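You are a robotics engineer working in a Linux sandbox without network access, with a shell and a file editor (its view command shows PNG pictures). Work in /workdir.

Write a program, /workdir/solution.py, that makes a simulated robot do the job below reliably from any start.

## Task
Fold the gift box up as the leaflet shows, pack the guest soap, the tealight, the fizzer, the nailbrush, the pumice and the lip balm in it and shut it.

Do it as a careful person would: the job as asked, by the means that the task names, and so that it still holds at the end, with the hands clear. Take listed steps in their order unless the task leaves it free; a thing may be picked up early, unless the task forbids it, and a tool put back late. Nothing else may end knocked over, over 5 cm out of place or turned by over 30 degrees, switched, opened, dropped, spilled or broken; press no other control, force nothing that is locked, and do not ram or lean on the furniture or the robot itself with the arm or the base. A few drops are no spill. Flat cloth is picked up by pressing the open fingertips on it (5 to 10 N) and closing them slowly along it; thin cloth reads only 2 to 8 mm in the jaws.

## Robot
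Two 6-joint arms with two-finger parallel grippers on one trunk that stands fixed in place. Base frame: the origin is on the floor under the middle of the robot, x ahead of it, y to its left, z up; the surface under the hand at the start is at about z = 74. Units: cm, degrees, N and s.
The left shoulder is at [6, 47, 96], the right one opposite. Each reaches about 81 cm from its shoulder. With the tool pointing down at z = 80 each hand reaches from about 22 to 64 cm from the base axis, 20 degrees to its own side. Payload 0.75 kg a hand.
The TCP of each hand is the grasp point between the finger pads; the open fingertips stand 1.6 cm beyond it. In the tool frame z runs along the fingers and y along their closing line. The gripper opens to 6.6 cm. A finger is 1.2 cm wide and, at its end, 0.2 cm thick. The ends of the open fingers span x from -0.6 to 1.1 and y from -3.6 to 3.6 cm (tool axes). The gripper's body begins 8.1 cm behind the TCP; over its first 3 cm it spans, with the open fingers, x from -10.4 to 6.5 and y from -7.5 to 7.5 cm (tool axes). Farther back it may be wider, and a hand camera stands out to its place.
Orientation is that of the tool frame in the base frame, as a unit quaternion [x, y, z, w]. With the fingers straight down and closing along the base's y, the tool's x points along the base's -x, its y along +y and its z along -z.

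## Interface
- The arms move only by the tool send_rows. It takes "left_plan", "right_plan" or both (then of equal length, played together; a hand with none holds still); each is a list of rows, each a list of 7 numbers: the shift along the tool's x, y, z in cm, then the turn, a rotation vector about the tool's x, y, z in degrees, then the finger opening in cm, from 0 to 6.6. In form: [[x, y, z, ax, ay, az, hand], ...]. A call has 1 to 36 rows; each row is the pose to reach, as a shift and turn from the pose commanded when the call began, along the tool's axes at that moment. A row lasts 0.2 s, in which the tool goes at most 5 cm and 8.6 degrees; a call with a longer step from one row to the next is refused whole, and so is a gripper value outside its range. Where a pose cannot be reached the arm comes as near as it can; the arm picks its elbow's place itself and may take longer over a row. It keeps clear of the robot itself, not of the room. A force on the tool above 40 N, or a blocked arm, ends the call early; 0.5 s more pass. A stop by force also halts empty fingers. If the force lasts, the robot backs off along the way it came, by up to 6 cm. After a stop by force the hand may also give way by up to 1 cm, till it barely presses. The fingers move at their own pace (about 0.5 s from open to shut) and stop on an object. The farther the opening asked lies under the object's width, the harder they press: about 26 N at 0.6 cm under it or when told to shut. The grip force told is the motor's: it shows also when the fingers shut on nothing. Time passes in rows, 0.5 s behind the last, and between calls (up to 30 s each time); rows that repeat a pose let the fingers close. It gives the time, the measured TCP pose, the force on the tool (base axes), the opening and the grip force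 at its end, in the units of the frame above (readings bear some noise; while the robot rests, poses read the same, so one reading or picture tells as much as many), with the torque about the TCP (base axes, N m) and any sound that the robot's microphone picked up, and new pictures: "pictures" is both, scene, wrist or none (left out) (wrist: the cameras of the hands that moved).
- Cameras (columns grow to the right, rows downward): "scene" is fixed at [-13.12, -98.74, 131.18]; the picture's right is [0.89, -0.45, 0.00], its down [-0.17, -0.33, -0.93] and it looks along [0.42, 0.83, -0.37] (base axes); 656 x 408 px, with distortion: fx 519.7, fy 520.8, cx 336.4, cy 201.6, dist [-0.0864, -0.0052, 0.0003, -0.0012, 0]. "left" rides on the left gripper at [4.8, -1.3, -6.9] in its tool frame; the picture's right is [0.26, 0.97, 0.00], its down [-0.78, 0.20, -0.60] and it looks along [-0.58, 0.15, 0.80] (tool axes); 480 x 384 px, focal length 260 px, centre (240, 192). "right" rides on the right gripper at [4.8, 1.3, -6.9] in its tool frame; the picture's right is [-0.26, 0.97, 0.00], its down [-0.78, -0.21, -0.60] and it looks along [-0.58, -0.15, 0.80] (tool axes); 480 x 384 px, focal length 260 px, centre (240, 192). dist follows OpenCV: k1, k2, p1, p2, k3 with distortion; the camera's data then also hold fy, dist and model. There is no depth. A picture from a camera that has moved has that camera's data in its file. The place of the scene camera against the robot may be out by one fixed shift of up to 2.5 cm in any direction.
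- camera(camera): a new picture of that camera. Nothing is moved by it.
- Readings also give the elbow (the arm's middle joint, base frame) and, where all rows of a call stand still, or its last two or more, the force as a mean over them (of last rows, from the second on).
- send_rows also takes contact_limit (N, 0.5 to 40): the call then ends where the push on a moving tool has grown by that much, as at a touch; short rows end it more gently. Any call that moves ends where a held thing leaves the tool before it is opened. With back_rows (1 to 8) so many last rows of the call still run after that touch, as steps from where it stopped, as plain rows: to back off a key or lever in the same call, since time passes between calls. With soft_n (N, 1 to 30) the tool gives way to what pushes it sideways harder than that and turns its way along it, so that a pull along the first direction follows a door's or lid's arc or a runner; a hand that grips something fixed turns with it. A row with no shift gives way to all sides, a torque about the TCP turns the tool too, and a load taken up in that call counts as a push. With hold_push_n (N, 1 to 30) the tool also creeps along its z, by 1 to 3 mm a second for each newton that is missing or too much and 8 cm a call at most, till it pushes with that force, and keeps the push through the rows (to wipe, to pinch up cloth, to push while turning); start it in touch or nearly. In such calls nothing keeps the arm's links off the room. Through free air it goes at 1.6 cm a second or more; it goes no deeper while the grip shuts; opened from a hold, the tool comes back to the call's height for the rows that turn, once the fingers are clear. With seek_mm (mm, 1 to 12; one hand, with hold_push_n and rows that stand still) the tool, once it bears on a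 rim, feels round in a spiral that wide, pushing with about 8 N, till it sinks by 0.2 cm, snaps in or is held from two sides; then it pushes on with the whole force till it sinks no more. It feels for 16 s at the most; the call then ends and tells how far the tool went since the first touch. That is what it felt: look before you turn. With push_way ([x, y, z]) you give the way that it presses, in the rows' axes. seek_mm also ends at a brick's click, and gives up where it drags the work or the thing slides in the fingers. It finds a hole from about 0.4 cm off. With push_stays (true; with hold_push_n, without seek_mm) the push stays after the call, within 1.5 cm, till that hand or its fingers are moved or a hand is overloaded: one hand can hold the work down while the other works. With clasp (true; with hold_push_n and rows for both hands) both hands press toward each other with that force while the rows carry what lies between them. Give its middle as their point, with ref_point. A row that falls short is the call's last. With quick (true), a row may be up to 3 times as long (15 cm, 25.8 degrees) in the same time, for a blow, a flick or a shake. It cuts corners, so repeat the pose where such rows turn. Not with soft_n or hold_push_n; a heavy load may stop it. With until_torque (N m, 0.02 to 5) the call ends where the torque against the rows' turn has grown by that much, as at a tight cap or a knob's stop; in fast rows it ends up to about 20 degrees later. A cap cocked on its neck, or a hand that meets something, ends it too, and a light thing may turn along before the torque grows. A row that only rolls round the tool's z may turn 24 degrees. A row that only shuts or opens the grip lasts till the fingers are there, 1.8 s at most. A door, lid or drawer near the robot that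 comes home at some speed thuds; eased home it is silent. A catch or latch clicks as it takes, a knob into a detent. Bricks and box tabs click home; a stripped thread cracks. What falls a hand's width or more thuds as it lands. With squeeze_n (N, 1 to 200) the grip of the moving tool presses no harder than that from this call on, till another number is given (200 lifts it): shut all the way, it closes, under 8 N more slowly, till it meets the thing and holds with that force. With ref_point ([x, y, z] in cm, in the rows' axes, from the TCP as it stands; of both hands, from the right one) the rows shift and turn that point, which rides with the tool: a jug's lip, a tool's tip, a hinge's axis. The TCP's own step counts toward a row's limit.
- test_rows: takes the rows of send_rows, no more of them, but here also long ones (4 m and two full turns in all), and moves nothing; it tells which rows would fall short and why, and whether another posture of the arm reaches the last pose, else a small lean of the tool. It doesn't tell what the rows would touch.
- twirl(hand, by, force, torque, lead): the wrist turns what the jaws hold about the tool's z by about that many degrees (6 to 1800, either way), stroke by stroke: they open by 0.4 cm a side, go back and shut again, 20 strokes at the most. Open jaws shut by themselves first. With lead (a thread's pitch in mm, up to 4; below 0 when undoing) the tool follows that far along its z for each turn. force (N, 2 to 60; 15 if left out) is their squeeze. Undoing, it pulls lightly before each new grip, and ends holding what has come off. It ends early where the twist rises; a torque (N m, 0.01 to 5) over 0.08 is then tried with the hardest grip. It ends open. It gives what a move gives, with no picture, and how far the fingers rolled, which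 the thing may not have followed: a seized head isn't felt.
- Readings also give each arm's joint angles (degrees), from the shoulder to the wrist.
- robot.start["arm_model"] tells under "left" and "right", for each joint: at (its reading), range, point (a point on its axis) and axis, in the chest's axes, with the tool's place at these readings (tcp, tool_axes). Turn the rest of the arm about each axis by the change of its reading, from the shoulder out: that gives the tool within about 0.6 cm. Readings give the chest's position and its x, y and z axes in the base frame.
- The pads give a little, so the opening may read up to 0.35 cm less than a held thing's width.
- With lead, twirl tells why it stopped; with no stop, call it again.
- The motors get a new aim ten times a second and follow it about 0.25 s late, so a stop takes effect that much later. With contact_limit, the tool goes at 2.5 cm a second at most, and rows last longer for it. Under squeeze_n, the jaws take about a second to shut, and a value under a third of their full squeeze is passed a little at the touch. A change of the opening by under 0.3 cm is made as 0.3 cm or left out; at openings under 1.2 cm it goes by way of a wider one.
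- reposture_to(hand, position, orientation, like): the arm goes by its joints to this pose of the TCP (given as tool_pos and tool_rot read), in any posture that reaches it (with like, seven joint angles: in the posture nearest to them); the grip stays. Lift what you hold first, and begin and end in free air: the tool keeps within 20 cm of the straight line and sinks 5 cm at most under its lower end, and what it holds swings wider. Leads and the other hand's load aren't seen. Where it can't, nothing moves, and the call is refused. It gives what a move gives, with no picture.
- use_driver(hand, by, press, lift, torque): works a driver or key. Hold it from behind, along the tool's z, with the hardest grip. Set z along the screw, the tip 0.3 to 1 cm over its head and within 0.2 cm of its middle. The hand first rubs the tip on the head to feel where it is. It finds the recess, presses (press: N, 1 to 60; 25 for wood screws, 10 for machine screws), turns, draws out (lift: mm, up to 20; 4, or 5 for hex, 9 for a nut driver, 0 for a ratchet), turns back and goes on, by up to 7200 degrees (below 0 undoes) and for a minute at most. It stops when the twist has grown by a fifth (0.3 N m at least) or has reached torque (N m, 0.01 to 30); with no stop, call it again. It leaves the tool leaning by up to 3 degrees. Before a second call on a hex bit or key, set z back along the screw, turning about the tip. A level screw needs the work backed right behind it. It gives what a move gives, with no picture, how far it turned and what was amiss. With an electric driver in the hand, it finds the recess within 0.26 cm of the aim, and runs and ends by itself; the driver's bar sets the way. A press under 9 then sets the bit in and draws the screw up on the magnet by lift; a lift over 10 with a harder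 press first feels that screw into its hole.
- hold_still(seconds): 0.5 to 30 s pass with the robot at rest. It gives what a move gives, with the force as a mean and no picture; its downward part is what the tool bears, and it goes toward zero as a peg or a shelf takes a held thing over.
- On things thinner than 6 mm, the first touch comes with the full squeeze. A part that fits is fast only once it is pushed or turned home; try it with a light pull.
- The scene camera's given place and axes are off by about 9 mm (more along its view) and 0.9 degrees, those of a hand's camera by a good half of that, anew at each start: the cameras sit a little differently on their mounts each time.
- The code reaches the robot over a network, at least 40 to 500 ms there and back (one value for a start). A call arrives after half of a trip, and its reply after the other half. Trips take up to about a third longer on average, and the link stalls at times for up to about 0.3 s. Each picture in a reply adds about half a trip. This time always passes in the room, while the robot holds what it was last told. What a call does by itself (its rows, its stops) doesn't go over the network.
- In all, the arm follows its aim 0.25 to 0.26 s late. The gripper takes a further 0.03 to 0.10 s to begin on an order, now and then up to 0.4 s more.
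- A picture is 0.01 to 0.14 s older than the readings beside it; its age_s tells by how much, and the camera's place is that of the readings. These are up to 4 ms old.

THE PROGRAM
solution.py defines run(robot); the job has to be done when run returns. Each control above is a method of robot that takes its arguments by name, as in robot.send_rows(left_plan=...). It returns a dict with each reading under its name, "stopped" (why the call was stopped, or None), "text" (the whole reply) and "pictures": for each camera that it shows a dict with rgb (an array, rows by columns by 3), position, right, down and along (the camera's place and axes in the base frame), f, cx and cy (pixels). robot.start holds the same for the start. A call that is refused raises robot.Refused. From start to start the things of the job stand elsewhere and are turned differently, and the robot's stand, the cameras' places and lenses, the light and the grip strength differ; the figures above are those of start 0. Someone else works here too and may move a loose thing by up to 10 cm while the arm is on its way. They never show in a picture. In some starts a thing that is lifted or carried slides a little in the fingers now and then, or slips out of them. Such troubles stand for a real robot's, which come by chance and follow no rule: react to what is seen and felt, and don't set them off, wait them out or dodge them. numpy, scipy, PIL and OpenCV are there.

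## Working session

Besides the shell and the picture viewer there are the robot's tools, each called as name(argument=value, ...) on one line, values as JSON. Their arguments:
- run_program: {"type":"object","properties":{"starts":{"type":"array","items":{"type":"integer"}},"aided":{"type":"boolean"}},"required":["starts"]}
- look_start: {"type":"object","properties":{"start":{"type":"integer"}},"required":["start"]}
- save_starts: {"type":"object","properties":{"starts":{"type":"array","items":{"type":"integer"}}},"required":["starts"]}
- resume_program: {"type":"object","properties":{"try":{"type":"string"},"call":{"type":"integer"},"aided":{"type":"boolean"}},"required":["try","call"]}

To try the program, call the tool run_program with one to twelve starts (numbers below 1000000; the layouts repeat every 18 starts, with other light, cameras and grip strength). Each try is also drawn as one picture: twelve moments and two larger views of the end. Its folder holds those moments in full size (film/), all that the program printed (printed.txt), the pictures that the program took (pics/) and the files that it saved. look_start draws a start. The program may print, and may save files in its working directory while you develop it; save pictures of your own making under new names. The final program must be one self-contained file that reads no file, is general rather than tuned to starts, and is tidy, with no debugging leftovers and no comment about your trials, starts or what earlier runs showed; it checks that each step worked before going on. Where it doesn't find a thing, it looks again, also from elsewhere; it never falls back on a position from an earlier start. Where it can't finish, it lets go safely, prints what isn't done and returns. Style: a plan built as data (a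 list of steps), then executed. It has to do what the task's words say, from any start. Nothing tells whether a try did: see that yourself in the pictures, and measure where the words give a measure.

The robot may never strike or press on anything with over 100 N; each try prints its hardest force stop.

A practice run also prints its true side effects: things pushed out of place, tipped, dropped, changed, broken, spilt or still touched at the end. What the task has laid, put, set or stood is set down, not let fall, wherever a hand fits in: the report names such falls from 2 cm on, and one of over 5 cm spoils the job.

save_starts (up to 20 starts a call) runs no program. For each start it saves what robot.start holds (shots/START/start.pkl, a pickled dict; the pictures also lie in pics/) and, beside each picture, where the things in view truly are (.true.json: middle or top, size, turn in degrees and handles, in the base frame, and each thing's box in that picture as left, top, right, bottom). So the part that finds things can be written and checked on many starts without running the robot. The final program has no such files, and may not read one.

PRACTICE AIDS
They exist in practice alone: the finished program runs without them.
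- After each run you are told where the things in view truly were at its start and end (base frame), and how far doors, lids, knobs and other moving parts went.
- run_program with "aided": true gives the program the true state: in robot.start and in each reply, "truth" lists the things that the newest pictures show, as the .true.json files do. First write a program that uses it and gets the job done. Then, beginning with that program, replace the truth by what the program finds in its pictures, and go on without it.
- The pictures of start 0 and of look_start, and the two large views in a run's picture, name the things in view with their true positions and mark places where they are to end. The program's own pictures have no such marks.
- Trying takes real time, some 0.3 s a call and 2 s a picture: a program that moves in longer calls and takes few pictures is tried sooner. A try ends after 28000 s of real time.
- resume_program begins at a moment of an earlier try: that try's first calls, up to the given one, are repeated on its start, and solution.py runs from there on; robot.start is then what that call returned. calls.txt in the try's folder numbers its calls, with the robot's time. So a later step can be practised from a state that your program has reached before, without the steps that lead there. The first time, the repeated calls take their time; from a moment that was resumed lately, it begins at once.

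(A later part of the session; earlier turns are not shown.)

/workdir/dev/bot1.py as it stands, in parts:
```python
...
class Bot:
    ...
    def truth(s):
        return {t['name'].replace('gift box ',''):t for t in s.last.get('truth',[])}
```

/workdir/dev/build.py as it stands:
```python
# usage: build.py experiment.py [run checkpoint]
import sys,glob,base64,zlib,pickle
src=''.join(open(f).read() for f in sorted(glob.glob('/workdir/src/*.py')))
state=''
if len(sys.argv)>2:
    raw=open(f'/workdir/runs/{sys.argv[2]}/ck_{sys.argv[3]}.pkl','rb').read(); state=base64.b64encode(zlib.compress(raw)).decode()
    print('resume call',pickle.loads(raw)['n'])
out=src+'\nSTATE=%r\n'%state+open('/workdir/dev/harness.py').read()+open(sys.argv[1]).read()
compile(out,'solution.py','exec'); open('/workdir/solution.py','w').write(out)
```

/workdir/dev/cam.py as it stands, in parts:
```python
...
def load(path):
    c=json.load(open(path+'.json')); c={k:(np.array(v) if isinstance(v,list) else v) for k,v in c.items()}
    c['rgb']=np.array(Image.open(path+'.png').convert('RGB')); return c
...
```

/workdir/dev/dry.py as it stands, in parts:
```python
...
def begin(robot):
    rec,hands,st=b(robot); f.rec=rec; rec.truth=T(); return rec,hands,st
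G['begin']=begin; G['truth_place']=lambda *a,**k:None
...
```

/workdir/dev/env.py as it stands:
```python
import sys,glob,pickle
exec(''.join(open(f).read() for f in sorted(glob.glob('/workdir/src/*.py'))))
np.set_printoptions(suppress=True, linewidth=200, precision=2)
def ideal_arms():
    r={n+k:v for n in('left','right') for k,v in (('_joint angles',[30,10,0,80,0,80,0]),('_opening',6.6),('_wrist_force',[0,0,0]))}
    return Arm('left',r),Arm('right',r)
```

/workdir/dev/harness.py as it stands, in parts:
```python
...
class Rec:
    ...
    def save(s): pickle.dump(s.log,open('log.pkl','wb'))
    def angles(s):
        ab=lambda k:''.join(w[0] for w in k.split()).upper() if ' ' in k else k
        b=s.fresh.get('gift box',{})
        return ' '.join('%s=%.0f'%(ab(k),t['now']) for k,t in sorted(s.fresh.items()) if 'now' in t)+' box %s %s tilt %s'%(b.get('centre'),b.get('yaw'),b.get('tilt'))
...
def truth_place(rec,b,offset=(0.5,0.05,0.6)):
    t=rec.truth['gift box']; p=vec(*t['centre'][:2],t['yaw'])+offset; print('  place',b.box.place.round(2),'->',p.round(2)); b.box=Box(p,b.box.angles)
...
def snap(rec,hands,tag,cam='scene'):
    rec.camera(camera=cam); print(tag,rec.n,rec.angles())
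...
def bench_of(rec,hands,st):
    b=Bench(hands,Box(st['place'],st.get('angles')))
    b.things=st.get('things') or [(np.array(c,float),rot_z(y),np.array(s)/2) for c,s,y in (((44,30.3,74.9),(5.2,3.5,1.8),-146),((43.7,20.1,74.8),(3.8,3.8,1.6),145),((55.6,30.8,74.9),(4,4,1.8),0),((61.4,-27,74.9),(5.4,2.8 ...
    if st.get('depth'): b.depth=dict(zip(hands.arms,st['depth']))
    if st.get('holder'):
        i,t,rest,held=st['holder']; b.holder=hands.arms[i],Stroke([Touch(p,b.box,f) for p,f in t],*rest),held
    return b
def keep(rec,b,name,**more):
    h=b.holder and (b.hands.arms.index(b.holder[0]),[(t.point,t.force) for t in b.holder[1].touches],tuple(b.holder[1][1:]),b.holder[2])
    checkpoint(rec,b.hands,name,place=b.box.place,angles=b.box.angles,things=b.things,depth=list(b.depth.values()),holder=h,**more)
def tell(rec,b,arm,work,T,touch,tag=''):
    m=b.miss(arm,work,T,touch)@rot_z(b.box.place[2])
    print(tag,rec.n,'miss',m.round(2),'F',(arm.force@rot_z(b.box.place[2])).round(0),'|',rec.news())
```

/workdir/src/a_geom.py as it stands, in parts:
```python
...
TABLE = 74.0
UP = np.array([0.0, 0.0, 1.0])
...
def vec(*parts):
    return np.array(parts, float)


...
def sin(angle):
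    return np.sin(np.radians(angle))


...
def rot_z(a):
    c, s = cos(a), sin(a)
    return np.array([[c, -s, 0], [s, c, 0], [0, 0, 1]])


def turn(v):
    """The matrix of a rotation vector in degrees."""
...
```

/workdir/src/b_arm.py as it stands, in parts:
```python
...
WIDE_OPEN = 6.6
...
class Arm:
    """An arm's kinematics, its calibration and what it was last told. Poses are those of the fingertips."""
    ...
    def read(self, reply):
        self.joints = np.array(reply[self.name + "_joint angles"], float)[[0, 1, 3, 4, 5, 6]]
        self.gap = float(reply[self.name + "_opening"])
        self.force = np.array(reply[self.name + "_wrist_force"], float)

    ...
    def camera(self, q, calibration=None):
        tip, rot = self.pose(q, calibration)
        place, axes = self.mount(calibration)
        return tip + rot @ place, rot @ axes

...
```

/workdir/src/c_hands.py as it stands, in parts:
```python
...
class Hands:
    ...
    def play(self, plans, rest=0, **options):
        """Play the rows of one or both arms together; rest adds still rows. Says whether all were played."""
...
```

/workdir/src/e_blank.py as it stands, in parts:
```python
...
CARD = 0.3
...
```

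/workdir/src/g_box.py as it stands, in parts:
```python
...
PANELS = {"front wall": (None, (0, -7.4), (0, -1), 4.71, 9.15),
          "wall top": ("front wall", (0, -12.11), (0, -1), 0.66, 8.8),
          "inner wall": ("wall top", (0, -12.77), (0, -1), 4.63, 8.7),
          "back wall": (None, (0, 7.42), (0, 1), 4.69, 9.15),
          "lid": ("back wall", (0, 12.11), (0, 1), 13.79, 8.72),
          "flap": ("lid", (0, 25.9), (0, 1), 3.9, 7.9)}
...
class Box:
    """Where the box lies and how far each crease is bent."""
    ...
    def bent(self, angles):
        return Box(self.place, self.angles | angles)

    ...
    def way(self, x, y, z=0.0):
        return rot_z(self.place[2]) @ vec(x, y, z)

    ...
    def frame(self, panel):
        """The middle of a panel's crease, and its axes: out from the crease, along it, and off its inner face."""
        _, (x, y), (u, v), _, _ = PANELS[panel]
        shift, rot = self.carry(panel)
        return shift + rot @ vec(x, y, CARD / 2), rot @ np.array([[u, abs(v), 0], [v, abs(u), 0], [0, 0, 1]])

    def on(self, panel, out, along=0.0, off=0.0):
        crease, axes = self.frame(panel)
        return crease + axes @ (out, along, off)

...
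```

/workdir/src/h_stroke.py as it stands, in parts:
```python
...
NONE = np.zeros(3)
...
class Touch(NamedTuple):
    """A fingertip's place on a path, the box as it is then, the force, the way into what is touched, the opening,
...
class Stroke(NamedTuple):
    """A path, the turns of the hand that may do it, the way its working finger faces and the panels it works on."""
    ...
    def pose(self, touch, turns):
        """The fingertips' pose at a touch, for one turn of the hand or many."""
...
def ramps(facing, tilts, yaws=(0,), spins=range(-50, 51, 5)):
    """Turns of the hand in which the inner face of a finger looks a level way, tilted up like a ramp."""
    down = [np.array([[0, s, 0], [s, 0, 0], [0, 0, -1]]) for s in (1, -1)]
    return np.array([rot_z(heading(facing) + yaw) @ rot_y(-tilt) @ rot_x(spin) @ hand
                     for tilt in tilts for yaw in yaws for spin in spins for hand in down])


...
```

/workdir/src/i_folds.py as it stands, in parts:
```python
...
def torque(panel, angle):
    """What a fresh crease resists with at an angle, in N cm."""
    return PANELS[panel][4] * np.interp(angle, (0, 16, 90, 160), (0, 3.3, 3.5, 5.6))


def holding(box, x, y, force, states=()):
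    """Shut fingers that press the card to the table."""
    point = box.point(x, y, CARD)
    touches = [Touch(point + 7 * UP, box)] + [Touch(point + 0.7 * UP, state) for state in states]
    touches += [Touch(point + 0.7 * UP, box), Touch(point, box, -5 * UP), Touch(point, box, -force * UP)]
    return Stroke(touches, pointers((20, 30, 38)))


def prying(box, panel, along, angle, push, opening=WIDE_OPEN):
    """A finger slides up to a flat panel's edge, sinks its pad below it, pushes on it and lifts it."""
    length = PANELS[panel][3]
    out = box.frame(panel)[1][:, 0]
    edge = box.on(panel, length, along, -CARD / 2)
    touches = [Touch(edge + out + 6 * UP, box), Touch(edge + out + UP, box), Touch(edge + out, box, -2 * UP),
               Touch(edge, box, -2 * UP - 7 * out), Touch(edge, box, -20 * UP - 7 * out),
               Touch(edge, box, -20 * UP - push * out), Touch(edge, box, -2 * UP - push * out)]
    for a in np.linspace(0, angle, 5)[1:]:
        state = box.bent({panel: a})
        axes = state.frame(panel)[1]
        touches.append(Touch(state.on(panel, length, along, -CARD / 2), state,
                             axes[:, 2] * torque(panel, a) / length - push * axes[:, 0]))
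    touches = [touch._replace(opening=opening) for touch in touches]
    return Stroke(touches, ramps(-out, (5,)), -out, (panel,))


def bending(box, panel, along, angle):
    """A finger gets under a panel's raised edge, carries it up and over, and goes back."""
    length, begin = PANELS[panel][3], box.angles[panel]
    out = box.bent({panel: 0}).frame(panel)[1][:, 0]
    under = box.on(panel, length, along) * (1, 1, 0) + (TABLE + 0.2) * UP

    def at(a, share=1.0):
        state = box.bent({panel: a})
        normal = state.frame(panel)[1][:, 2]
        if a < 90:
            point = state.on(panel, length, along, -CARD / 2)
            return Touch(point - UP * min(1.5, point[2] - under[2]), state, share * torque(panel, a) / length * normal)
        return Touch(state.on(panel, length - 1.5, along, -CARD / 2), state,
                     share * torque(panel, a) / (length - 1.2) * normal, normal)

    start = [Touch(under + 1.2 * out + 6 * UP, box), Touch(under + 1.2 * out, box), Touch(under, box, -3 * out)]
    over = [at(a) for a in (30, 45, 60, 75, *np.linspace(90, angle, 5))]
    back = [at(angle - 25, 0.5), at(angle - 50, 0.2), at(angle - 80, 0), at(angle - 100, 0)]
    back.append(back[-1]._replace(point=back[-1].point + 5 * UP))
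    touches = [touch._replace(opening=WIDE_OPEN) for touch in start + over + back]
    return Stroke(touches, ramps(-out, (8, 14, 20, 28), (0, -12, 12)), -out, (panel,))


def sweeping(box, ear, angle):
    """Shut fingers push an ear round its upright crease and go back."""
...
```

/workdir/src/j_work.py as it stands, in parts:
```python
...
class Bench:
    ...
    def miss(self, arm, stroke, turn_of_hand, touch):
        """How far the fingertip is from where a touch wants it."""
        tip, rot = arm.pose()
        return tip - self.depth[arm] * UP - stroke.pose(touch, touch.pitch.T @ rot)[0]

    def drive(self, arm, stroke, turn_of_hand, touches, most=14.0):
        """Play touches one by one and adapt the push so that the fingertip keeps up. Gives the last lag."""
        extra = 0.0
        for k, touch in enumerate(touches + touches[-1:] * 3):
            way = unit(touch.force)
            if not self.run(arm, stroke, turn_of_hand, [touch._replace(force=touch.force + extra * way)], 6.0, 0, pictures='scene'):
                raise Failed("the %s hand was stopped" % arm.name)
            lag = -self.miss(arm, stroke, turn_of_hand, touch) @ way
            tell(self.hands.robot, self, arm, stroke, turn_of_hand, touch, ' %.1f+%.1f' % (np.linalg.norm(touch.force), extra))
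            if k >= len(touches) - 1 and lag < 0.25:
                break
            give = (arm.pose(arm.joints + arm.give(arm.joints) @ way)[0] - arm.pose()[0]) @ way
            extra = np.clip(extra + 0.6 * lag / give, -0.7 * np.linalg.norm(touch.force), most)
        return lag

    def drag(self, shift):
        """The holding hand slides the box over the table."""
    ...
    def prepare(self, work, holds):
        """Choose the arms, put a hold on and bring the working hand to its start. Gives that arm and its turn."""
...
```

resume_program(try="030_start2", call=14, aided=true)

```text
start 2: the program crashed; ended at 135 s after 30 calls; force stops 0; side effects: gift box is still touched; picture: runs/031_start2/film.png
truly, at the start (base frame, cm): gift box middle [44.0, -4.9, 74.1], turned 172.0 degrees; guest soap middle [44.0, 30.3, 74.9], turned -146.0 degrees; gift box inside top [44.0, -5.1, 74.3], turned 172.0 degrees; tealight middle [43.7, 20.1, 74.8], turned 145.0 degrees; fizzer middle [55.6, 30.8, 74.9], turned -121.0 degrees; nailbrush middle [61.4, -27.0, 74.9], turned 167.0 degrees; pumice middle [54.0, -47.4, 74.9], turned -47.0 degrees; lip balm middle [44.0, -40.2, 74.9], turned 29.0 degrees; gift box right front ear middle [34.0, 6.6, 74.1], turned to -0.0 degrees (shut 90.0, open 0.0); gift box inner wall middle [46.1, 10.0, 74.1], turned to 0.0 degrees (shut 90.0, open 0.0); gift box wall top middle [45.8, 7.4, 74.1], turned to -0.0 degrees (shut 90.0, open 0.0); gift box front wall middle [45.4, 4.8, 74.1], turned to -0.0 degrees (shut 90.0, open 0.0); gift box right back ear middle [31.3, -12.9, 74.1], turned to 0.0 degrees (shut 90.0, open 0.0); gift box right side middle [32.6, -3.3, 74.1], turned to 0.0 degrees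 (shut 90.0, open 0.0); gift box right lid wing middle [30.9, -22.6, 74.1], turned to 0.0 degrees (shut 90.0, open 0.0); gift box back wall middle [42.7, -14.6, 74.1], turned to -0.0 degrees (shut 90.0, open 0.0)
truly, at the end (base frame, cm): gift box middle [41.1, -6.7, 74.1], turned 167.0 degrees; guest soap middle [44.0, 30.3, 74.9], turned -146.0 degrees; gift box inside top [41.1, -6.8, 74.3], turned 167.0 degrees; tealight middle [43.7, 20.1, 74.8], turned 145.0 degrees; fizzer middle [55.6, 30.8, 74.9], turned -121.0 degrees; nailbrush middle [61.4, -27.0, 74.9], turned 167.0 degrees; pumice middle [54.0, -47.4, 74.9], turned -47.0 degrees; lip balm middle [44.0, -40.2, 74.9], turned 29.0 degrees; gift box left side middle [50.4, -8.8, 76.5], turned to 80.8 degrees (shut 90.0, open 0.0); gift box front wall middle [43.3, 2.9, 74.2], turned to 0.0 degrees (shut 90.0, open 0.0); gift box left back ear middle [48.3, -18.3, 76.5], turned to -1.2 degrees (shut 90.0, open 0.0); gift box right side middle [29.9, -4.1, 74.2], turned to 0.7 degrees (shut 90.0, open 0.0); gift box wall top middle [43.9, 5.5, 74.2], turned to -0.0 degrees (shut 90.0, open 0.0); gift box right front ear middle [32.2, 5.7, 74.2], turned to -0.0 degrees (shut 90.0, open 0.0); gift box back wall middle [38.9, -16.2, 74.1], turned to 0.0 degrees (shut 90.0, open 0.0); gift box inner wall middle [44.5, 8.1, 74.2], turned to -0.0 degrees (shut 90.0, open 0.0)
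truly, parts that move: gift box right front ear turns from 90 (shut) to 0 (open) degrees: -0 at the start, -0 to -0 on the way, -0 at the end; gift box inner wall turns from 90 (shut) to 0 (open) degrees: 0 at the start, 0 to 0 on the way, -0 at the end; gift box wall top turns from 90 (shut) to 0 (open) degrees: -0 at the start, -0 to -0 on the way, -0 at the end; gift box front wall turns from 90 (shut) to 0 (open) degrees: -0 at the start, -0 to 0.1 on the way, 0 at the end; gift box right back ear turns from 90 (shut) to 0 (open) degrees: 0 at the start, 0 to 0 on the way, 0 at the end; gift box right side turns from 90 (shut) to 0 (open) degrees: 0 at the start, 0 to 0.7 on the way, 0.7 at the end; gift box right lid wing turns from 90 (shut) to 0 (open) degrees: 0 at the start, 0 to 0 on the way, 0 at the end; gift box back wall turns from 90 (shut) to 0 (open) degrees: -0 at the start, -0 to -0 on the way, 0 at the end
lift 15 miss [-4.24 -3.03  0.01] F [ 1. -2. -6.] | box= [44.5, -4.6, 74.1] 170.0 tilt 0
 free 
75 17 miss [-1.77 -1.06  0.36] F [10. -9.  3.] | RS=1
 7.0+0.0 18 miss [-2.33 -1.58  0.31] F [11. -8.  3.] | 
 7.7+-4.4 19 miss [-1.   -0.79  0.07] F [10. -9.  3.] | 
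 8.4+-5.4 20 miss [-0.73 -0.71 -0.1 ] F [11. -8.  3.] | 
 9.1+-5.9 21 miss [-0.66 -0.75 -0.15] F [10. -9.  3.] | 
 9.9+-6.4 22 miss [-0.53 -0.81 -0.38] F [11. -9.  3.] | 
 held 
 free box= [44.6, -4.6, 74.1] 170.0 tilt 0
dragged 27 BW=0 FW=0 LBE=0 LS=0 RBE=0 RFE=0 RS=1 WT=-0 box [41.1, -6.6, 74.1] 170.0 tilt 0
  place [ 40.9   -7.   172.66] -> [ 41.6   -6.55 170.6 ]
cast 0.42 right hold 0 lean 40
lift 34 miss [ 4.96 -3.01 -1.69] F [-8. -6. -6.] | LS=2 box= [41.4, -6.5, 74.1] 169.0 tilt 0
 free 
75 36 miss [-0.03 -0.18  0.36] F [-12.  -3.  -3.] | LS=73 box= [41.2, -6.6, 74.1] 167.0 tilt 0
 7.0+0.0 37 miss [ 0.2  -0.43  0.23] F [-12.  -3.  -2.] | LS=92
 7.7+-0.4 38 miss [ 0.7  -0.53  0.07] F [-11.  -3.  -1.] | LS=113
 8.4+-1.5 39 miss [ 0.81 -0.57 -0.16] F [-11.  -5.  -4.] | LS=128
 9.1+-2.9 40 miss [ 0.55 -0.44 -0.01] F [-10.  -5.  -3.] | LS=134
 9.9+-3.7 41 miss [ 0.16 -0.44  0.27] F [-11.  -5.   1.] | LBE=-2 LFE=-2 LS=135
 held LBE=-3 LFE=-3 LS=136 box= [41.1, -6.7, 74.1] 167.0 tilt 0
 free LBE=-1 LS=81
  place [ 41.6   -6.55 170.6 ] -> [ 41.6   -6.65 167.6 ]
checkpoint sides call 44 t 134.3
Traceback (most recent call last):
  File "solution.py", line 1130, in run
    ear(rec,b,'right front ear',155); truth_place(rec,b)
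    ~~~^^^^^^^^^^^^^^^^^^^^^^^^^^^^^
  File "solution.py", line 1118, in ear
    arm,T=b.prepare(w,[holding(b.box,-sx*x,-sy*y,15) for x,y in ((2,2),(4,4),(0,5))])
          ~~~~~~~~~^^^^^^^^^^^^^^^^^^^^^^^^^^^^^^^^^^^^^^^^^^^^^^^^^^^^^^^^^^^^^^^^^^
  File "solution.py", line 1020, in prepare
    raise Failed("no way was found for the hands")
<run_path>.Failed: no way was found for the hands
```

```bash
cd /workdir; cat > exp/e19.py <<'E'
def trial(rec,b,arm,T,press,push,along,tag,lift=1.1):
    p='right side'; t=rec.truth['gift box']; b.box=Box(vec(*t['centre'][:2],t['yaw'])+(0.5,0.05,0.6),b.box.angles)
    box=b.box; out=box.frame(p)[1][:,0]; edge=box.on(p,4.74,along,-0.15)
    ts=[Touch(edge+out+UP,box),Touch(edge+out,box,-2*UP),Touch(edge,box,-2*UP-7*out),Touch(edge,box,-press*UP-7*out),Touch(edge,box,-press*UP-push*out),Touch(edge,box,-2*UP-push*out),
        Touch(edge+lift*UP,box,4*UP-push*out),Touch(edge+0.3*UP,box,-4*out),Touch(edge+out+0.3*UP,box),Touch(edge+out+1.5*UP,box)]
    ts=[x._replace(opening=6.6) for x in ts]; w=Stroke(ts,None,-out)
    def state():
        m=b.miss(arm,w,T,ts[2])@rot_z(box.place[2]); a=rec.fresh.get(p,{}).get('now',-1)
        return 'x%5.2f y%5.2f z%5.2f a%4.1f slip%5.2f'%(*m,a,m[2]-4.74*sin(a))
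    b.run(arm,w,T,ts[:6],pictures='scene'); s=[state()]
    b.run(arm,w,T,ts[6:7],rest=0,pictures='scene'); s.append(state())
    b.hands.play({arm:[(arm.aim,6.6)]},8,pictures='scene'); s.append(state())
    popped=(b.miss(arm,w,T,ts[2])@out)<-1.5
    if popped: b.run(arm,w,T,[ts[6]._replace(force=NONE,point=edge+2*UP),ts[-1]])
    else: b.run(arm,w,T,ts[7:])
    print(tag,press,push,' | '.join(s))
def run(robot):
    rec,hands,st=begin(robot); b=bench_of(rec,hands,st); arm=hands.left; T0=st['T']
    out=b.box.way(1,0); print('plan spin',np.degrees(np.arcsin(T0[:,2]@b.box.way(0,1))).round(), T0[:,0]@out, T0[:,0]@b.box.way(0,1))
    try:
        snap(rec,hands,'')
        for tilt in (5,15):
            T=turn(b.box.way(0,1)*(tilt-5))@T0
            print('plan tilt',np.degrees(np.arcsin(-T[:,2]@out)).round())
            for press,push in ((4,12),(20,12),(20,7),(32,12),(20,16)):
                trial(rec,b,arm,T,press,push,-1,'t%d'%tilt)
        print(rec.angles())
    finally: rec.save()
E
python3 dev/build.py exp/e19.py 030_start2 hoverr; sed -i "s/rec.truth=T(); return/rec.truth=T(); rec.truth['gift box']={'centre':[st['place'][0]-.5,st['place'][1],74.1],'yaw':st['place'][2]} if st else T()['x']; return/" dev/dry.py; python3 dev/dry.py
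```

```text
resume call 14
dry ok, 102 s
plan spin 25.0 0.036833608500734874 0.9063077870366498 | plan tilt 5.0 | plan tilt 14.0
left min [ 50.  37.  85.  13.  16. 120.] max [ 60.  49.  94.  27.  32. 131.] step [2. 1. 3. 7. 6. 6.]
right min [ 37.  46.  90.  42.  31. -43.] max [ 42.  47.  90.  42.  31. -43.] step [1. 0. 0. 0. 0. 0.]
```

resume_program(try="030_start2", call=14, aided=true)

```text
start 2: the program ran to its end; ended at 166 s after 41 calls; force stops 1, the hardest at 40 N; side effects: gift box is still touched; picture: runs/032_start2/film.png
truly, at the start (base frame, cm): gift box middle [44.0, -4.9, 74.1], turned 172.0 degrees; guest soap middle [44.0, 30.3, 74.9], turned -146.0 degrees; gift box inside top [44.0, -5.1, 74.3], turned 172.0 degrees; tealight middle [43.7, 20.1, 74.8], turned 145.0 degrees; fizzer middle [55.6, 30.8, 74.9], turned -121.0 degrees; nailbrush middle [61.4, -27.0, 74.9], turned 167.0 degrees; pumice middle [54.0, -47.4, 74.9], turned -47.0 degrees; lip balm middle [44.0, -40.2, 74.9], turned 29.0 degrees; gift box right front ear middle [34.0, 6.6, 74.1], turned to -0.0 degrees (shut 90.0, open 0.0); gift box inner wall middle [46.1, 10.0, 74.1], turned to 0.0 degrees (shut 90.0, open 0.0); gift box wall top middle [45.8, 7.4, 74.1], turned to -0.0 degrees (shut 90.0, open 0.0); gift box front wall middle [45.4, 4.8, 74.1], turned to -0.0 degrees (shut 90.0, open 0.0); gift box right back ear middle [31.3, -12.9, 74.1], turned to 0.0 degrees (shut 90.0, open 0.0); gift box right side middle [32.6, -3.3, 74.1], turned to 0.0 degrees (shut 90.0, open 0.0); gift box right lid wing middle [30.9, -22.6, 74.1], turned to 0.0 degrees (shut 90.0, open 0.0); gift box back wall middle [42.7, -14.6, 74.1], turned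 to -0.0 degrees (shut 90.0, open 0.0)
truly, at the end (base frame, cm): gift box middle [44.0, -4.3, 74.1], turned 170.0 degrees; guest soap middle [44.0, 30.3, 74.9], turned -146.0 degrees; gift box inside top [44.0, -4.4, 74.3], turned 170.0 degrees; tealight middle [43.7, 20.1, 74.8], turned 145.0 degrees; fizzer middle [55.6, 30.8, 74.9], turned -121.0 degrees; nailbrush middle [61.4, -27.0, 74.9], turned 167.0 degrees; pumice middle [54.0, -47.4, 74.9], turned -47.0 degrees; lip balm middle [44.0, -40.2, 74.9], turned 29.0 degrees; gift box right side middle [32.7, -2.2, 74.2], turned to 0.0 degrees (shut 90.0, open 0.0); gift box back wall middle [42.3, -13.9, 74.1], turned to 0.0 degrees (shut 90.0, open 0.0); gift box right front ear middle [34.5, 7.6, 74.2], turned to 0.1 degrees (shut 90.0, open 0.0); gift box left side middle [55.4, -6.3, 74.2], turned to 0.0 degrees (shut 90.0, open 0.0); gift box right back ear middle [31.0, -11.8, 74.2], turned to 0.2 degrees (shut 90.0, open 0.0); gift box front wall middle [45.8, 5.4, 74.2], turned to 0.0 degrees (shut 90.0, open 0.0); gift box left back ear middle [53.7, -15.8, 74.2], turned to 0.0 degrees (shut 90.0, open 0.0); gift box wall top middle [46.2, 8.0, 74.2], turned to 0.0 degrees (shut 90.0, open 0.0)
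truly, parts that move: gift box right front ear turns from 90 (shut) to 0 (open) degrees: -0 at the start, -0 to 0.1 on the way, 0.1 at the end; gift box inner wall turns from 90 (shut) to 0 (open) degrees: 0 at the start, 0 to 0 on the way, 0 at the end; gift box wall top turns from 90 (shut) to 0 (open) degrees: -0 at the start, -0 to -0 on the way, 0 at the end; gift box front wall turns from 90 (shut) to 0 (open) degrees: -0 at the start, -0 to -0 on the way, 0 at the end; gift box right back ear turns from 90 (shut) to 0 (open) degrees: 0 at the start, 0 to 0.2 on the way, 0.2 at the end; gift box right side turns from 90 (shut) to 0 (open) degrees: 0 at the start, 0 to 12.4 on the way, 0 at the end; gift box right lid wing turns from 90 (shut) to 0 (open) degrees: 0 at the start, 0 to 0 on the way, 0 at the end; gift box back wall turns from 90 (shut) to 0 (open) degrees: -0 at the start, -0 to -0 on the way, 0 at the end
plan spin 25.0 0.036833608500734874 0.9063077870366498
 15 BW=0 FW=0 LBE=0 LS=0 RBE=0 RFE=0 RS=0 WT=-0 box [44.1, -4.8, 74.1] 172.0 tilt 0
plan tilt 5.0
t5 4 12 x-0.16 y-0.34 z 0.18 a 0.0 slip 0.18 | x-0.32 y-0.61 z 1.00 a10.5 slip 0.13 | x-0.38 y-0.68 z 1.11 a11.8 slip 0.14
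t5 20 12 x-0.08 y-0.31 z 0.16 a 1.1 slip 0.07 | x-0.28 y-0.47 z 1.02 a11.2 slip 0.10 | x-0.31 y-0.46 z 1.13 a12.4 slip 0.11
t5 20 7 x-0.13 y-0.39 z 0.20 a 1.2 slip 0.10 | x-0.24 y-0.39 z 1.03 a11.0 slip 0.13 | x-0.24 y-0.42 z 1.10 a12.2 slip 0.10
  !! 28 stopped in row 15 (left hand): the force on the tool passed its limit at 40 N (the readings are from after the stop); the commanded pose is now the measured one []
t5 32 12 x-0.03 y-0.13 z 0.18 a 1.0 slip 0.09 | x-4.49 y-1.81 z 3.58 a 1.0 slip 3.50 | x-4.61 y-1.83 z 3.64 a 1.0 slip 3.55
t5 20 16 x-5.65 y-2.94 z 1.93 a 0.1 slip 1.92 | x-5.85 y-2.74 z 3.80 a 0.1 slip 3.79 | x-5.92 y-2.68 z 3.95 a 0.1 slip 3.94
plan tilt 14.0
t15 4 12 x-4.17 y-2.00 z 1.57 a 0.1 slip 1.57 | x-4.40 y-1.57 z 3.69 a 0.1 slip 3.68 | x-4.47 y-1.50 z 3.77 a 0.1 slip 3.76
t15 20 12 x-4.46 y-1.96 z 1.77 a-0.0 slip 1.77 | x-4.60 y-1.76 z 3.67 a-0.0 slip 3.67 | x-4.73 y-1.65 z 3.83 a 0.0 slip 3.83
t15 20 7 x-2.62 y-1.00 z 1.29 a-0.0 slip 1.29 | x-2.92 y-0.63 z 3.40 a-0.0 slip 3.40 | x-2.97 y-0.58 z 3.46 a-0.0 slip 3.46
t15 32 12 x-4.35 y-2.17 z 1.49 a-0.0 slip 1.49 | x-4.60 y-1.82 z 3.63 a-0.0 slip 3.63 | x-4.69 y-1.74 z 3.82 a 0.0 slip 3.82
t15 20 16 x-5.59 y-2.98 z 1.69 a 0.0 slip 1.69 | x-5.82 y-2.60 z 3.84 a 0.0 slip 3.84 | x-5.91 y-2.54 z 3.96 a 0.0 slip 3.96
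BW=0 FW=0 IW=0 LBE=0 LS=0 RFE=0 RS=0 WT=0 box [43.9, -4.2, 74.1] 170.0 tilt 0
```

```bash
cd /workdir; python3 - <<'E'
p='src/i_folds.py'; s=open(p).read()
a=s.index("def prying("); b=s.index("def bending(")
s=s[:a]+'''def prying(box, panel, along, hinge=None, push=13.0):
    """A finger slides up to a flat panel's edge, sinks its pad below it, pushes on it, lifts it and lets it down."""
    hinge, length = hinge or panel, PANELS[panel][3]
    out = box.bent({hinge: 0, panel: 0}).frame(panel)[1][:, 0]
    edge = box.on(panel, length, along, -CARD / 2) * (1, 1, 0) + TABLE * UP
    lever = (edge - box.frame(hinge)[0]) @ out
    touches = [Touch(edge + 1.3 * out + 6 * UP, box), Touch(edge + 1.3 * out + UP, box),
               Touch(edge + 1.3 * out, box, -6 * UP), Touch(edge + 0.6 * out, box, -4 * UP - 4 * out),
               Touch(edge, box, -4 * UP - 9 * out), Touch(edge, box, -20 * UP - 9 * out),
               Touch(edge, box, -20 * UP - push * out), Touch(edge, box, -2 * UP - push * out)]
    for a in (10, 20, 30, 40):
        state = box.bent({hinge: box.angles[hinge] + a})
        axes = state.frame(panel)[1]
        point = edge + state.on(panel, length, along) - box.on(panel, length, along)
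        touches.append(Touch(point, state, axes[:, 2] * torque(hinge, a) / lever - push * axes[:, 0]))
    touches += [Touch(point, state), Touch(point + 2.5 * out, box), Touch(edge + 1.3 * out + 2 * UP, box)]
    touches = [touch._replace(opening=WIDE_OPEN) for touch in touches]
    return Stroke(touches, ramps(-out, (5,)), -out, (panel,))


'''+s[b:]
open(p,'w').write(s)
E
cat > exp/lib.py <<'E'
def wait(rec,b,arm,s):
    rec.hold_still(seconds=s); rec.camera(camera='scene'); print(' held',rec.news())
def learn(rec,b,*ps):
    for q in ps: b.box.angles[q]=rec.truth[q]['now']
def pry(rec,b,arm,T,p,along,hinge=None,push=13,tries=3):
    for k in range(tries):
        w=prying(b.box,p,along,hinge,push); t=w.touches; out=-w.facing
        b.run(arm,w,T,t[1:3]); m=b.miss(arm,w,T,t[2]); b.depth[arm]+=m[2]
        b.run(arm,w,T,t[3:5]); m=b.miss(arm,w,T,t[4])
        print(' depth %.2f edge out %.2f up %.2f'%(b.depth[arm],m@out,m[2]),end='')
        b.run(arm,w,T,t[5:8],rest=0,pictures='scene'); print(' sig',rec.fresh.get(hinge or p,{}).get('now'),end='')
        b.run(arm,w,T,t[8:12],pictures='scene'); tell(rec,b,arm,w,T,t[11],' lift')
        ok=np.linalg.norm(b.miss(arm,w,T,t[11])@np.array([out,UP]).T)<2
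        b.run(arm,w,T,t[12:],8,pictures='scene'); print(' free',ok,rec.news())
        if ok: return True
def bend(rec,b,arm,w,T,hold):
    t=w.touches
    b.run(arm,w,T,t[1:7])
    b.drive(arm,w,T,t[7:12])
    wait(rec,b,arm,hold)
    b.run(arm,w,T,t[12:],pictures='scene'); print(' free',rec.news())
def side(rec,b,p,along,holds,hold=1,T=None,arm=None,angle=138):
    w=prying(b.box,p,along); w2=bending(b.box.bent({p:12}),p,along,angle)
    if T is None:
        arm,T=b.prepare(w._replace(touches=w.touches+w2.touches),[holding(b.box,*h,20) for h in holds])
    pry(rec,b,arm,T,p,along)
    bend(rec,b,arm,w2,T,hold)
    learn(rec,b,p)
def ear(rec,b,p,angle):
    w=sweeping(b.box,p,angle); t=w.touches; sx=1 if 'right' in p else -1; sy=1 if 'back' in p else -1
    arm,T=b.prepare(w,[holding(b.box,-sx*x,-sy*y,15) for x,y in ((2,2),(4,4),(0,5))])
    b.run(arm,w,T,t[1:6],8,pictures='scene'); tell(rec,b,arm,w,T,t[5],'mid')
    b.run(arm,w,T,t[6:10],8,3,pictures='scene'); tell(rec,b,arm,w,T,t[9],'end')
    b.run(arm,w,T,t[10:],8,pictures='scene'); print(' free',rec.news())
    learn(rec,b,p,PANELS[p][0])
E
cat > exp/e18.py <<'E'
def run(robot):
    rec,hands,st=begin(robot); b=bench_of(rec,hands,st)
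    try:
        side(rec,b,'right side',-2,None,1,st['T'],hands.left)
        b.drag(vec(-4,-2,0)); snap(rec,hands,'dragged'); truth_place(rec,b)
        side(rec,b,'left side',2,[(2,-2)],1)
        truth_place(rec,b); keep(rec,b,'sides')
        ear(rec,b,'right front ear',155); truth_place(rec,b)
        ear(rec,b,'left front ear',155); truth_place(rec,b)
        keep(rec,b,'ears')
    finally: rec.save()
E
sed -i "s#open('/workdir/dev/harness.py').read()#open('/workdir/dev/harness.py').read()+open('/workdir/exp/lib.py').read()#" dev/build.py
sed -i "s/, 6.0, 0, pictures='scene'):/, 6.0, 0):/; /tell(self.hands.robot/d" src/j_work.py
python3 dev/build.py exp/e18.py 030_start2 hoverr; python3 dev/dry.py
```

```text
resume call 14
dry ok, 152 s
cast 0.34 right hold 0 lean 40 | cast 0.75 left hold 0 lean 20 | cast 0.23 left hold 0 lean 30
left min [ 25.  -5.  58. -31.  21. -60.] max [ 66.  60. 103.  31.  80. 152.] step [ 4.  6.  6.  2.  4. 13.]
right min [  25.   -5.   69.    0.   25. -145.] max [ 43.  61. 102.  69.  80. 139.] step [ 2.  6.  4.  6.  5. 14.]
```

resume_program(try="030_start2", call=14, aided=true)

```text
start 2: the program crashed; ended at 162 s after 51 calls; force stops 0; side effects: gift box is still touched; picture: runs/033_start2/film.png
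truly, at the start (base frame, cm): gift box middle [44.0, -4.9, 74.1], turned 172.0 degrees; guest soap middle [44.0, 30.3, 74.9], turned -146.0 degrees; gift box inside top [44.0, -5.1, 74.3], turned 172.0 degrees; tealight middle [43.7, 20.1, 74.8], turned 145.0 degrees; fizzer middle [55.6, 30.8, 74.9], turned -121.0 degrees; nailbrush middle [61.4, -27.0, 74.9], turned 167.0 degrees; pumice middle [54.0, -47.4, 74.9], turned -47.0 degrees; lip balm middle [44.0, -40.2, 74.9], turned 29.0 degrees; gift box right front ear middle [34.0, 6.6, 74.1], turned to -0.0 degrees (shut 90.0, open 0.0); gift box inner wall middle [46.1, 10.0, 74.1], turned to 0.0 degrees (shut 90.0, open 0.0); gift box wall top middle [45.8, 7.4, 74.1], turned to -0.0 degrees (shut 90.0, open 0.0); gift box front wall middle [45.4, 4.8, 74.1], turned to -0.0 degrees (shut 90.0, open 0.0); gift box right back ear middle [31.3, -12.9, 74.1], turned to 0.0 degrees (shut 90.0, open 0.0); gift box right side middle [32.6, -3.3, 74.1], turned to 0.0 degrees (shut 90.0, open 0.0); gift box right lid wing middle [30.9, -22.6, 74.1], turned to 0.0 degrees (shut 90.0, open 0.0); gift box back wall middle [42.7, -14.6, 74.1], turned to -0.0 degrees (shut 90.0, open 0.0)
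truly, at the end (base frame, cm): gift box middle [39.9, -5.7, 74.1], turned 164.0 degrees; guest soap middle [44.0, 30.3, 74.9], turned -146.0 degrees; gift box inside top [39.9, -5.9, 74.3], turned 164.0 degrees; tealight middle [43.7, 20.1, 74.8], turned 145.0 degrees; fizzer middle [55.6, 30.8, 74.9], turned -121.0 degrees; nailbrush middle [61.4, -27.0, 74.9], turned 167.0 degrees; pumice middle [54.0, -47.4, 74.9], turned -47.0 degrees; lip balm middle [44.0, -40.2, 74.9], turned 29.0 degrees; gift box front wall middle [42.6, 3.7, 74.2], turned to 0.1 degrees (shut 90.0, open 0.0); gift box left side middle [51.0, -8.8, 74.4], turned to 5.4 degrees (shut 90.0, open 0.0); gift box wall top middle [43.3, 6.3, 74.2], turned to -0.0 degrees (shut 90.0, open 0.0); gift box left back ear middle [48.4, -18.2, 74.4], turned to 0.1 degrees (shut 90.0, open 0.0); gift box right side middle [28.9, -2.6, 74.2], turned to 0.0 degrees (shut 90.0, open 0.0); gift box inner wall middle [44.0, 8.8, 74.2], turned to -0.0 degrees (shut 90.0, open 0.0); gift box back wall middle [37.3, -15.1, 74.1], turned to 0.0 degrees (shut 90.0, open 0.0); gift box right front ear middle [31.6, 7.0, 74.2], turned to 0.0 degrees (shut 90.0, open 0.0)
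truly, parts that move: gift box right front ear turns from 90 (shut) to 0 (open) degrees: -0 at the start, -0 to -0 on the way, 0 at the end; gift box inner wall turns from 90 (shut) to 0 (open) degrees: 0 at the start, 0 to 0 on the way, -0 at the end; gift box wall top turns from 90 (shut) to 0 (open) degrees: -0 at the start, -0 to -0 on the way, -0 at the end; gift box front wall turns from 90 (shut) to 0 (open) degrees: -0 at the start, -0 to 0.1 on the way, 0.1 at the end; gift box right back ear turns from 90 (shut) to 0 (open) degrees: 0 at the start, 0 to 0 on the way, 0 at the end; gift box right side turns from 90 (shut) to 0 (open) degrees: 0 at the start, 0 to 0.1 on the way, 0 at the end; gift box right lid wing turns from 90 (shut) to 0 (open) degrees: 0 at the start, 0 to 0 on the way, 0 at the end; gift box back wall turns from 90 (shut) to 0 (open) degrees: -0 at the start, -0 to -0 on the way, 0 at the end
 depth 0.34 edge out -0.18 up -0.02 sig 0.1 lift 18 miss [-4.44 -3.39 -0.33] F [-0. -2. -6.] | box= [44.6, -4.5, 74.1] 170.0 tilt 0
 free False 
 depth 0.33 edge out -0.66 up 0.02 sig 0.1 lift 23 miss [-4.22 -3.08 -0.07] F [ 3. -3. -4.] | 
 free False box= [44.6, -4.5, 74.1] 169.0 tilt 0
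 depth 0.35 edge out -0.68 up -0.04 sig 0.1 lift 28 miss [-4.21 -3.02 -0.09] F [ 2. -2. -5.] | 
 free False box= [44.6, -4.4, 74.1] 169.0 tilt 0
 held 
 free 
dragged 40 BW=-0 FW=0 LBE=0 LS=0 RBE=0 RFE=0 RS=0 WT=-0 box [41.1, -6.7, 74.1] 170.0 tilt 0
  place [ 40.77  -7.25 172.66] -> [ 41.6   -6.65 170.6 ]
cast 0.40 right hold 0 lean 40
 depth 0.20 edge out -0.01 up 0.02 sig 0.4 lift 50 miss [ 5.31 -3.11 -1.7 ] F [-9. -8. -7.] | box= [40.7, -6.0, 74.1] 167.0 tilt 0
 free False 
 depth 0.18 edge out -0.57 up 0.03 sig 0.6 lift 55 miss [ 0.85  0.02 -1.28] F [-17.  -0.  -7.] | LS=22 box= [40.0, -5.7, 74.1] 164.0 tilt 0
 free True LS=5 box= [39.9, -5.7, 74.1] 164.0 tilt 0
 held 
 free 
  place [ 41.6   -6.65 170.6 ] -> [ 40.4   -5.65 164.6 ]
checkpoint sides call 65 t 161.5
Traceback (most recent call last):
  File "solution.py", line 1143, in run
    ear(rec,b,'right front ear',155); truth_place(rec,b)
    ~~~^^^^^^^^^^^^^^^^^^^^^^^^^^^^^
  File "solution.py", line 1131, in ear
    arm,T=b.prepare(w,[holding(b.box,-sx*x,-sy*y,15) for x,y in ((2,2),(4,4),(0,5))])
          ~~~~~~~~~^^^^^^^^^^^^^^^^^^^^^^^^^^^^^^^^^^^^^^^^^^^^^^^^^^^^^^^^^^^^^^^^^^
  File "solution.py", line 1022, in prepare
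    raise Failed("no way was found for the hands")
<run_path>.Failed: no way was found for the hands
```

```bash
cd /workdir; cat dev/lg.py; cat > dev/t14.py <<'E'
import sys,pickle; sys.path.insert(0,'dev')
from env import *
def dump(run,ns,arms=('left','right'),yaw=172):
    log=pickle.load(open(f'runs/{run}/log.pkl','rb'))
    for e in log:
        if e['n'] not in ns: continue
        s='%d'%e['n']
        for nm in arms:
            a=Arm(nm,e['reply']); a.calibration=e['arms'][nm]['cal']; p,R=a.pose(); g,G=a.pose(e['arms'][nm]['aim']); B=rot_z(yaw)
            s+=' | %s tip %s off %s tilt %s F %s'%(nm[0],p.round(2),((g-p)@B).round(1),(R[:,1]@B).round(2),(a.force@B).round(0))
        t={x['name']:x for x in e['reply'].get('truth',[])}
        print(s,t.get('gift box',{}).get('centre') if e['pics'] else '',t.get('gift box right side',{}).get('now') if e['pics'] else '')
if __name__=='__main__':
    dump('033_start2',range(15,25)); print(); dump('032_start2',range(16,27))
E
python3 dev/t14.py
```

```text
# lg.py run arm first last : tip pose, dq, drag per call
exec(open('/workdir/dev/env.py').read())
log=pickle.load(open('runs/%s/log.pkl'%sys.argv[1],'rb')); arms={a.name:a for a in ideal_arms()}
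for name in sys.argv[2].split(','):
  a=arms[name]
  for e in log:
    if int(sys.argv[3])<=e['n']<=int(sys.argv[4]) and e['call']=='send_rows':
        d=e['arms'][name]; a.calibration=d['cal']; a.read(e['reply'])
        print(name[0],e['n'],'t%.1f'%e['reply']['time'],'tip',a.pose()[0].round(2),'q',a.joints.round(1),'dq',(a.joints-d['aim']).round(1),'drag',d['drag'].round(1),'F',a.force.round(0))
15 | l tip [32.81 -1.13 74.83] off [ 0.2 -0.2 -1.1] tilt [ 1.    0.01 -0.08] F [ 5. -9. 18.] | r tip [45.09 -6.95 74.67] off [ 1.1  1.4 -3.3] tilt [ 0.9  -0.4   0.17] F [ 7.  8. 28.]  
16 | l tip [34.51 -1.02 74.79] off [-2.5 -1.6 -0. ] tilt [ 1.    0.02 -0.08] F [13. -5.  9.] | r tip [45.1  -6.97 74.64] off [ 3.4  0.2 -3.7] tilt [ 0.9  -0.41  0.18] F [-3. 10. 32.]  
17 | l tip [34.53 -0.96 74.76] off [-4.  -2.3  0.6] tilt [ 1.    0.03 -0.07] F [15. -4. -2.] | r tip [45.14 -7.02 74.56] off [ 4.5 -0.3 -3.7] tilt [ 0.9  -0.41  0.17] F [-4. 11. 32.] [44.2, -4.8, 74.1] 0.1
18 | l tip [40.23  1.47 77.6 ] off [0.4 0.6 0.3] tilt [ 0.99  0.11 -0.1 ] F [-0. -2. -6.] | r tip [45.28 -6.68 74.64] off [ 4.7  0.  -3.8] tilt [ 0.9  -0.41  0.17] F [-8.  4. 27.] [44.6, -4.5, 74.1] 0.1
19 | l tip [32.91 -1.49 76.89] off [-0.  -0.2 -0. ] tilt [ 1.    0.01 -0.09] F [ 3. -3.  3.] | r tip [45.29 -6.62 74.63] off [ 1.2  1.7 -3.3] tilt [ 0.9  -0.4   0.16] F [-1. -2. 13.] [44.6, -4.5, 74.1] 0.1
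20 | l tip [32.87 -1.23 74.83] off [ 0.2 -0.3 -0.9] tilt [ 1.    0.01 -0.08] F [ 1. -3. 14.] | r tip [45.26 -6.57 74.63] off [ 1.2  1.8 -3.3] tilt [ 0.9  -0.4   0.16] F [-2. -2. 13.]  
21 | l tip [35.02 -0.84 74.83] off [-2.1 -1.3 -0.1] tilt [ 1.    0.03 -0.08] F [16. -8.  8.] | r tip [45.33 -6.69 74.64] off [ 3.6  0.5 -3.7] tilt [ 0.9  -0.4   0.17] F [-10.  -1.  21.]  
22 | l tip [35.07 -0.71 74.79] off [-3.5 -2.   0.5] tilt [ 1.    0.04 -0.07] F [14. -2. -3.] | r tip [45.24 -6.69 74.58] off [ 4.6  0.  -3.8] tilt [ 0.9  -0.41  0.17] F [-7.  6. 24.] [44.6, -4.5, 74.1] 0.1
23 | l tip [39.96  1.16 77.87] off [0.2 0.2 0. ] tilt [ 0.99  0.1  -0.1 ] F [ 3. -3. -4.] | r tip [45.26 -6.67 74.62] off [ 4.6  0.  -3.8] tilt [ 0.9  -0.41  0.17] F [-0.  8. 26.] [44.6, -4.5, 74.1] 0.0
24 | l tip [33.08 -1.4  76.97] off [ 0.1 -0.  -0.1] tilt [ 1.    0.01 -0.09] F [ 1. -2.  4.] | r tip [45.27 -6.51 74.69] off [ 1.2  1.8 -3.3] tilt [ 0.9  -0.4   0.17] F [ 4.  1. 14.] [44.6, -4.5, 74.1] 0.0

16 | l tip [34.42 -2.06 74.84] off [-3.8 -2.3  0.3] tilt [ 1.    0.01 -0.08] F [12.  0. -2.] | r tip [45.11 -7.04 74.61] off [ 4.2 -0.2 -3.7] tilt [ 0.9  -0.4   0.17] F [ 1. 14. 30.] [44.2, -4.8, 74.1] 0.0
17 | l tip [34.62 -1.78 75.63] off [-4.  -1.7  1.6] tilt [ 1.    0.02 -0.07] F [13. -1. -8.] | r tip [45.19 -6.88 74.64] off [ 4.3 -0.1 -3.8] tilt [ 0.9  -0.4   0.17] F [-4. 10. 28.] [44.3, -4.7, 74.1] 10.5
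18 | l tip [34.69 -1.73 75.74] off [-3.9 -1.7  1.5] tilt [ 1.    0.02 -0.07] F [11. -1. -8.] | r tip [45.23 -6.88 74.64] off [ 4.3 -0.1 -3.8] tilt [ 0.9  -0.41  0.17] F [-5.  9. 29.] [44.4, -4.7, 74.1] 11.8
19 | l tip [33.06 -2.2  76.06] off [-0.2  0.   0.1] tilt [ 1.    0.01 -0.08] F [-7.  7. -6.] | r tip [45.28 -6.77 74.69] off [ 1.2  1.6 -3.3] tilt [ 0.9  -0.4   0.17] F [ 4.  3. 17.]  
20 | l tip [34.69 -1.74 74.8 ] off [-3.8 -2.3  0.3] tilt [ 1.    0.01 -0.07] F [12.  1. -1.] | r tip [45.29 -6.81 74.68] off [ 4.4 -0.  -3.8] tilt [ 0.9  -0.4   0.17] F [-7.  6. 28.] [44.4, -4.6, 74.1] 1.1
21 | l tip [34.92 -1.59 75.66] off [-3.9 -1.8  1.5] tilt [ 1.    0.02 -0.08] F [12.  1. -9.] | r tip [45.34 -6.83 74.65] off [ 4.5 -0.  -3.8] tilt [ 0.9  -0.41  0.17] F [-8.  5. 26.] [44.5, -4.6, 74.1] 11.2
22 | l tip [34.94 -1.61 75.78] off [-3.9 -1.8  1.4] tilt [ 1.    0.02 -0.08] F [11.  0. -9.] | r tip [45.35 -6.75 74.67] off [ 4.4  0.  -3.8] tilt [ 0.9  -0.41  0.16] F [-8.  4. 26.] [44.5, -4.6, 74.1] 12.4
23 | l tip [33.48 -1.78 76.1 ] off [-0.1  0.1  0.1] tilt [ 1.    0.01 -0.08] F [-7.  7. -6.] | r tip [45.34 -6.63 74.69] off [ 1.3  1.7 -3.3] tilt [ 0.9  -0.4   0.17] F [ 3.  2. 16.]  
24 | l tip [34.86 -1.56 74.85] off [-2.1 -1.1 -0. ] tilt [ 1.    0.02 -0.08] F [13. -6. -1.] | r tip [45.42 -6.73 74.68] off [ 3.2  0.7 -3.6] tilt [ 0.9  -0.41  0.16] F [-6.  2. 21.] [44.6, -4.6, 74.1] 1.2
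25 | l tip [34.96 -1.6  75.69] off [-2.3 -0.8  1.2] tilt [ 1.    0.01 -0.08] F [ 4.  4. -9.] | r tip [45.42 -6.75 74.67] off [ 3.2  0.7 -3.6] tilt [ 0.9  -0.41  0.16] F [-6.  2. 20.] [44.6, -4.6, 74.1] 11.0
26 | l tip [34.97 -1.58 75.76] off [-2.3 -0.8  1.1] tilt [ 1.    0.01 -0.08] F [ 4.  3. -9.] | r tip [45.46 -6.75 74.68] off [ 3.2  0.7 -3.6] tilt [ 0.9  -0.41  0.16] F [-5.  1. 20.] [44.6, -4.6, 74.1] 12.2
```

```bash
cd /workdir; cat > exp/e20.py <<'E'
def trial(rec,b,arm,T,p,along,tag,tilt=0,push=13):
    t=rec.truth['gift box']; b.box=Box(vec(*t['centre'][:2],t['yaw'])+(0.5,0.05,0.6),b.box.angles); box=b.box
    w=prying(box,p,along,push=push); t=w.touches; out=-w.facing; B=rot_z(box.place[2])
    b.run(arm,w,T,t[1:3]); b.depth[arm]+=b.miss(arm,w,T,t[2])[2]
    b.run(arm,w,T,t[3:8],pictures='scene'); p0=b.miss(arm,w,T,t[7]); print(tag,'sig',rec.fresh.get(p,{}).get('now'),(arm.force@B).round(0))
    for a in (5,10,14,18,23,30,40):
        s=box.bent({p:a}); ax=s.frame(p)[1]; pt=t[7].point+s.on(p,4.74,along)-box.on(p,4.74,along)
        x=Touch(pt,s,ax[:,2]*torque(p,a)/4.74-push*ax[:,0],opening=6.6,pitch=turn(np.cross(UP,out)*min(tilt,tilt*a/12)))
        b.run(arm,w,T,[x],pictures='scene'); m=b.miss(arm,w,T,x); now=rec.fresh.get(p,{}).get('now',0)
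        print('  ',a,'now',now,'miss',((m-p0)@B).round(2),'slip %.2f'%(m[2]-p0[2]+4.74*(sin(a)-sin(now))),'F',(arm.force@B).round(0))
        ok=m@out>-1.5
        if not ok: break
    b.run(arm,w,T,[x._replace(force=NONE,point=x.point+UP*(1-ok))]+t[-2:],pictures='scene'); print('  free',rec.news())
    return ok
def run(robot):
    rec,hands,st=begin(robot); b=bench_of(rec,hands,st); arm=hands.left; T=st['T']
    try:
        snap(rec,hands,'')
        trial(rec,b,arm,T,'right side',-2,'slow') or trial(rec,b,arm,T,'right side',-2,'tilt',15)
        b.drag(vec(-4,-2,0)); snap(rec,hands,'dragged'); truth_place(rec,b); learn(rec,b,'right side')
        p='left side'; w=prying(b.box,p,2); w2=bending(b.box.bent({p:12}),p,2,138)
        arm,T=b.prepare(w._replace(touches=w.touches+w2.touches),[holding(b.box,2,-2,20)]); keep(rec,b,'hoverl',T=T); snap(rec,hands,'')
        trial(rec,b,arm,T,p,2,'slow') or trial(rec,b,arm,T,p,2,'tilt',15)
    finally: rec.save()
E
python3 dev/build.py exp/e20.py 030_start2 hoverr; python3 dev/dry.py
```

```text
resume call 14
dry ok, 59 s
cast 0.32 right hold 0 lean 40
left min [ 50.  10.  77.  20.  18. -59.] max [ 57.  54.  92.  30.  33. 123.] step [1. 4. 2. 3. 4. 7.]
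right min [ 25.  -5.  52.   0.  25. -81.] max [ 41.  66. 102.  53.  80. -37.] step [2. 6. 4. 6. 5. 5.]
```

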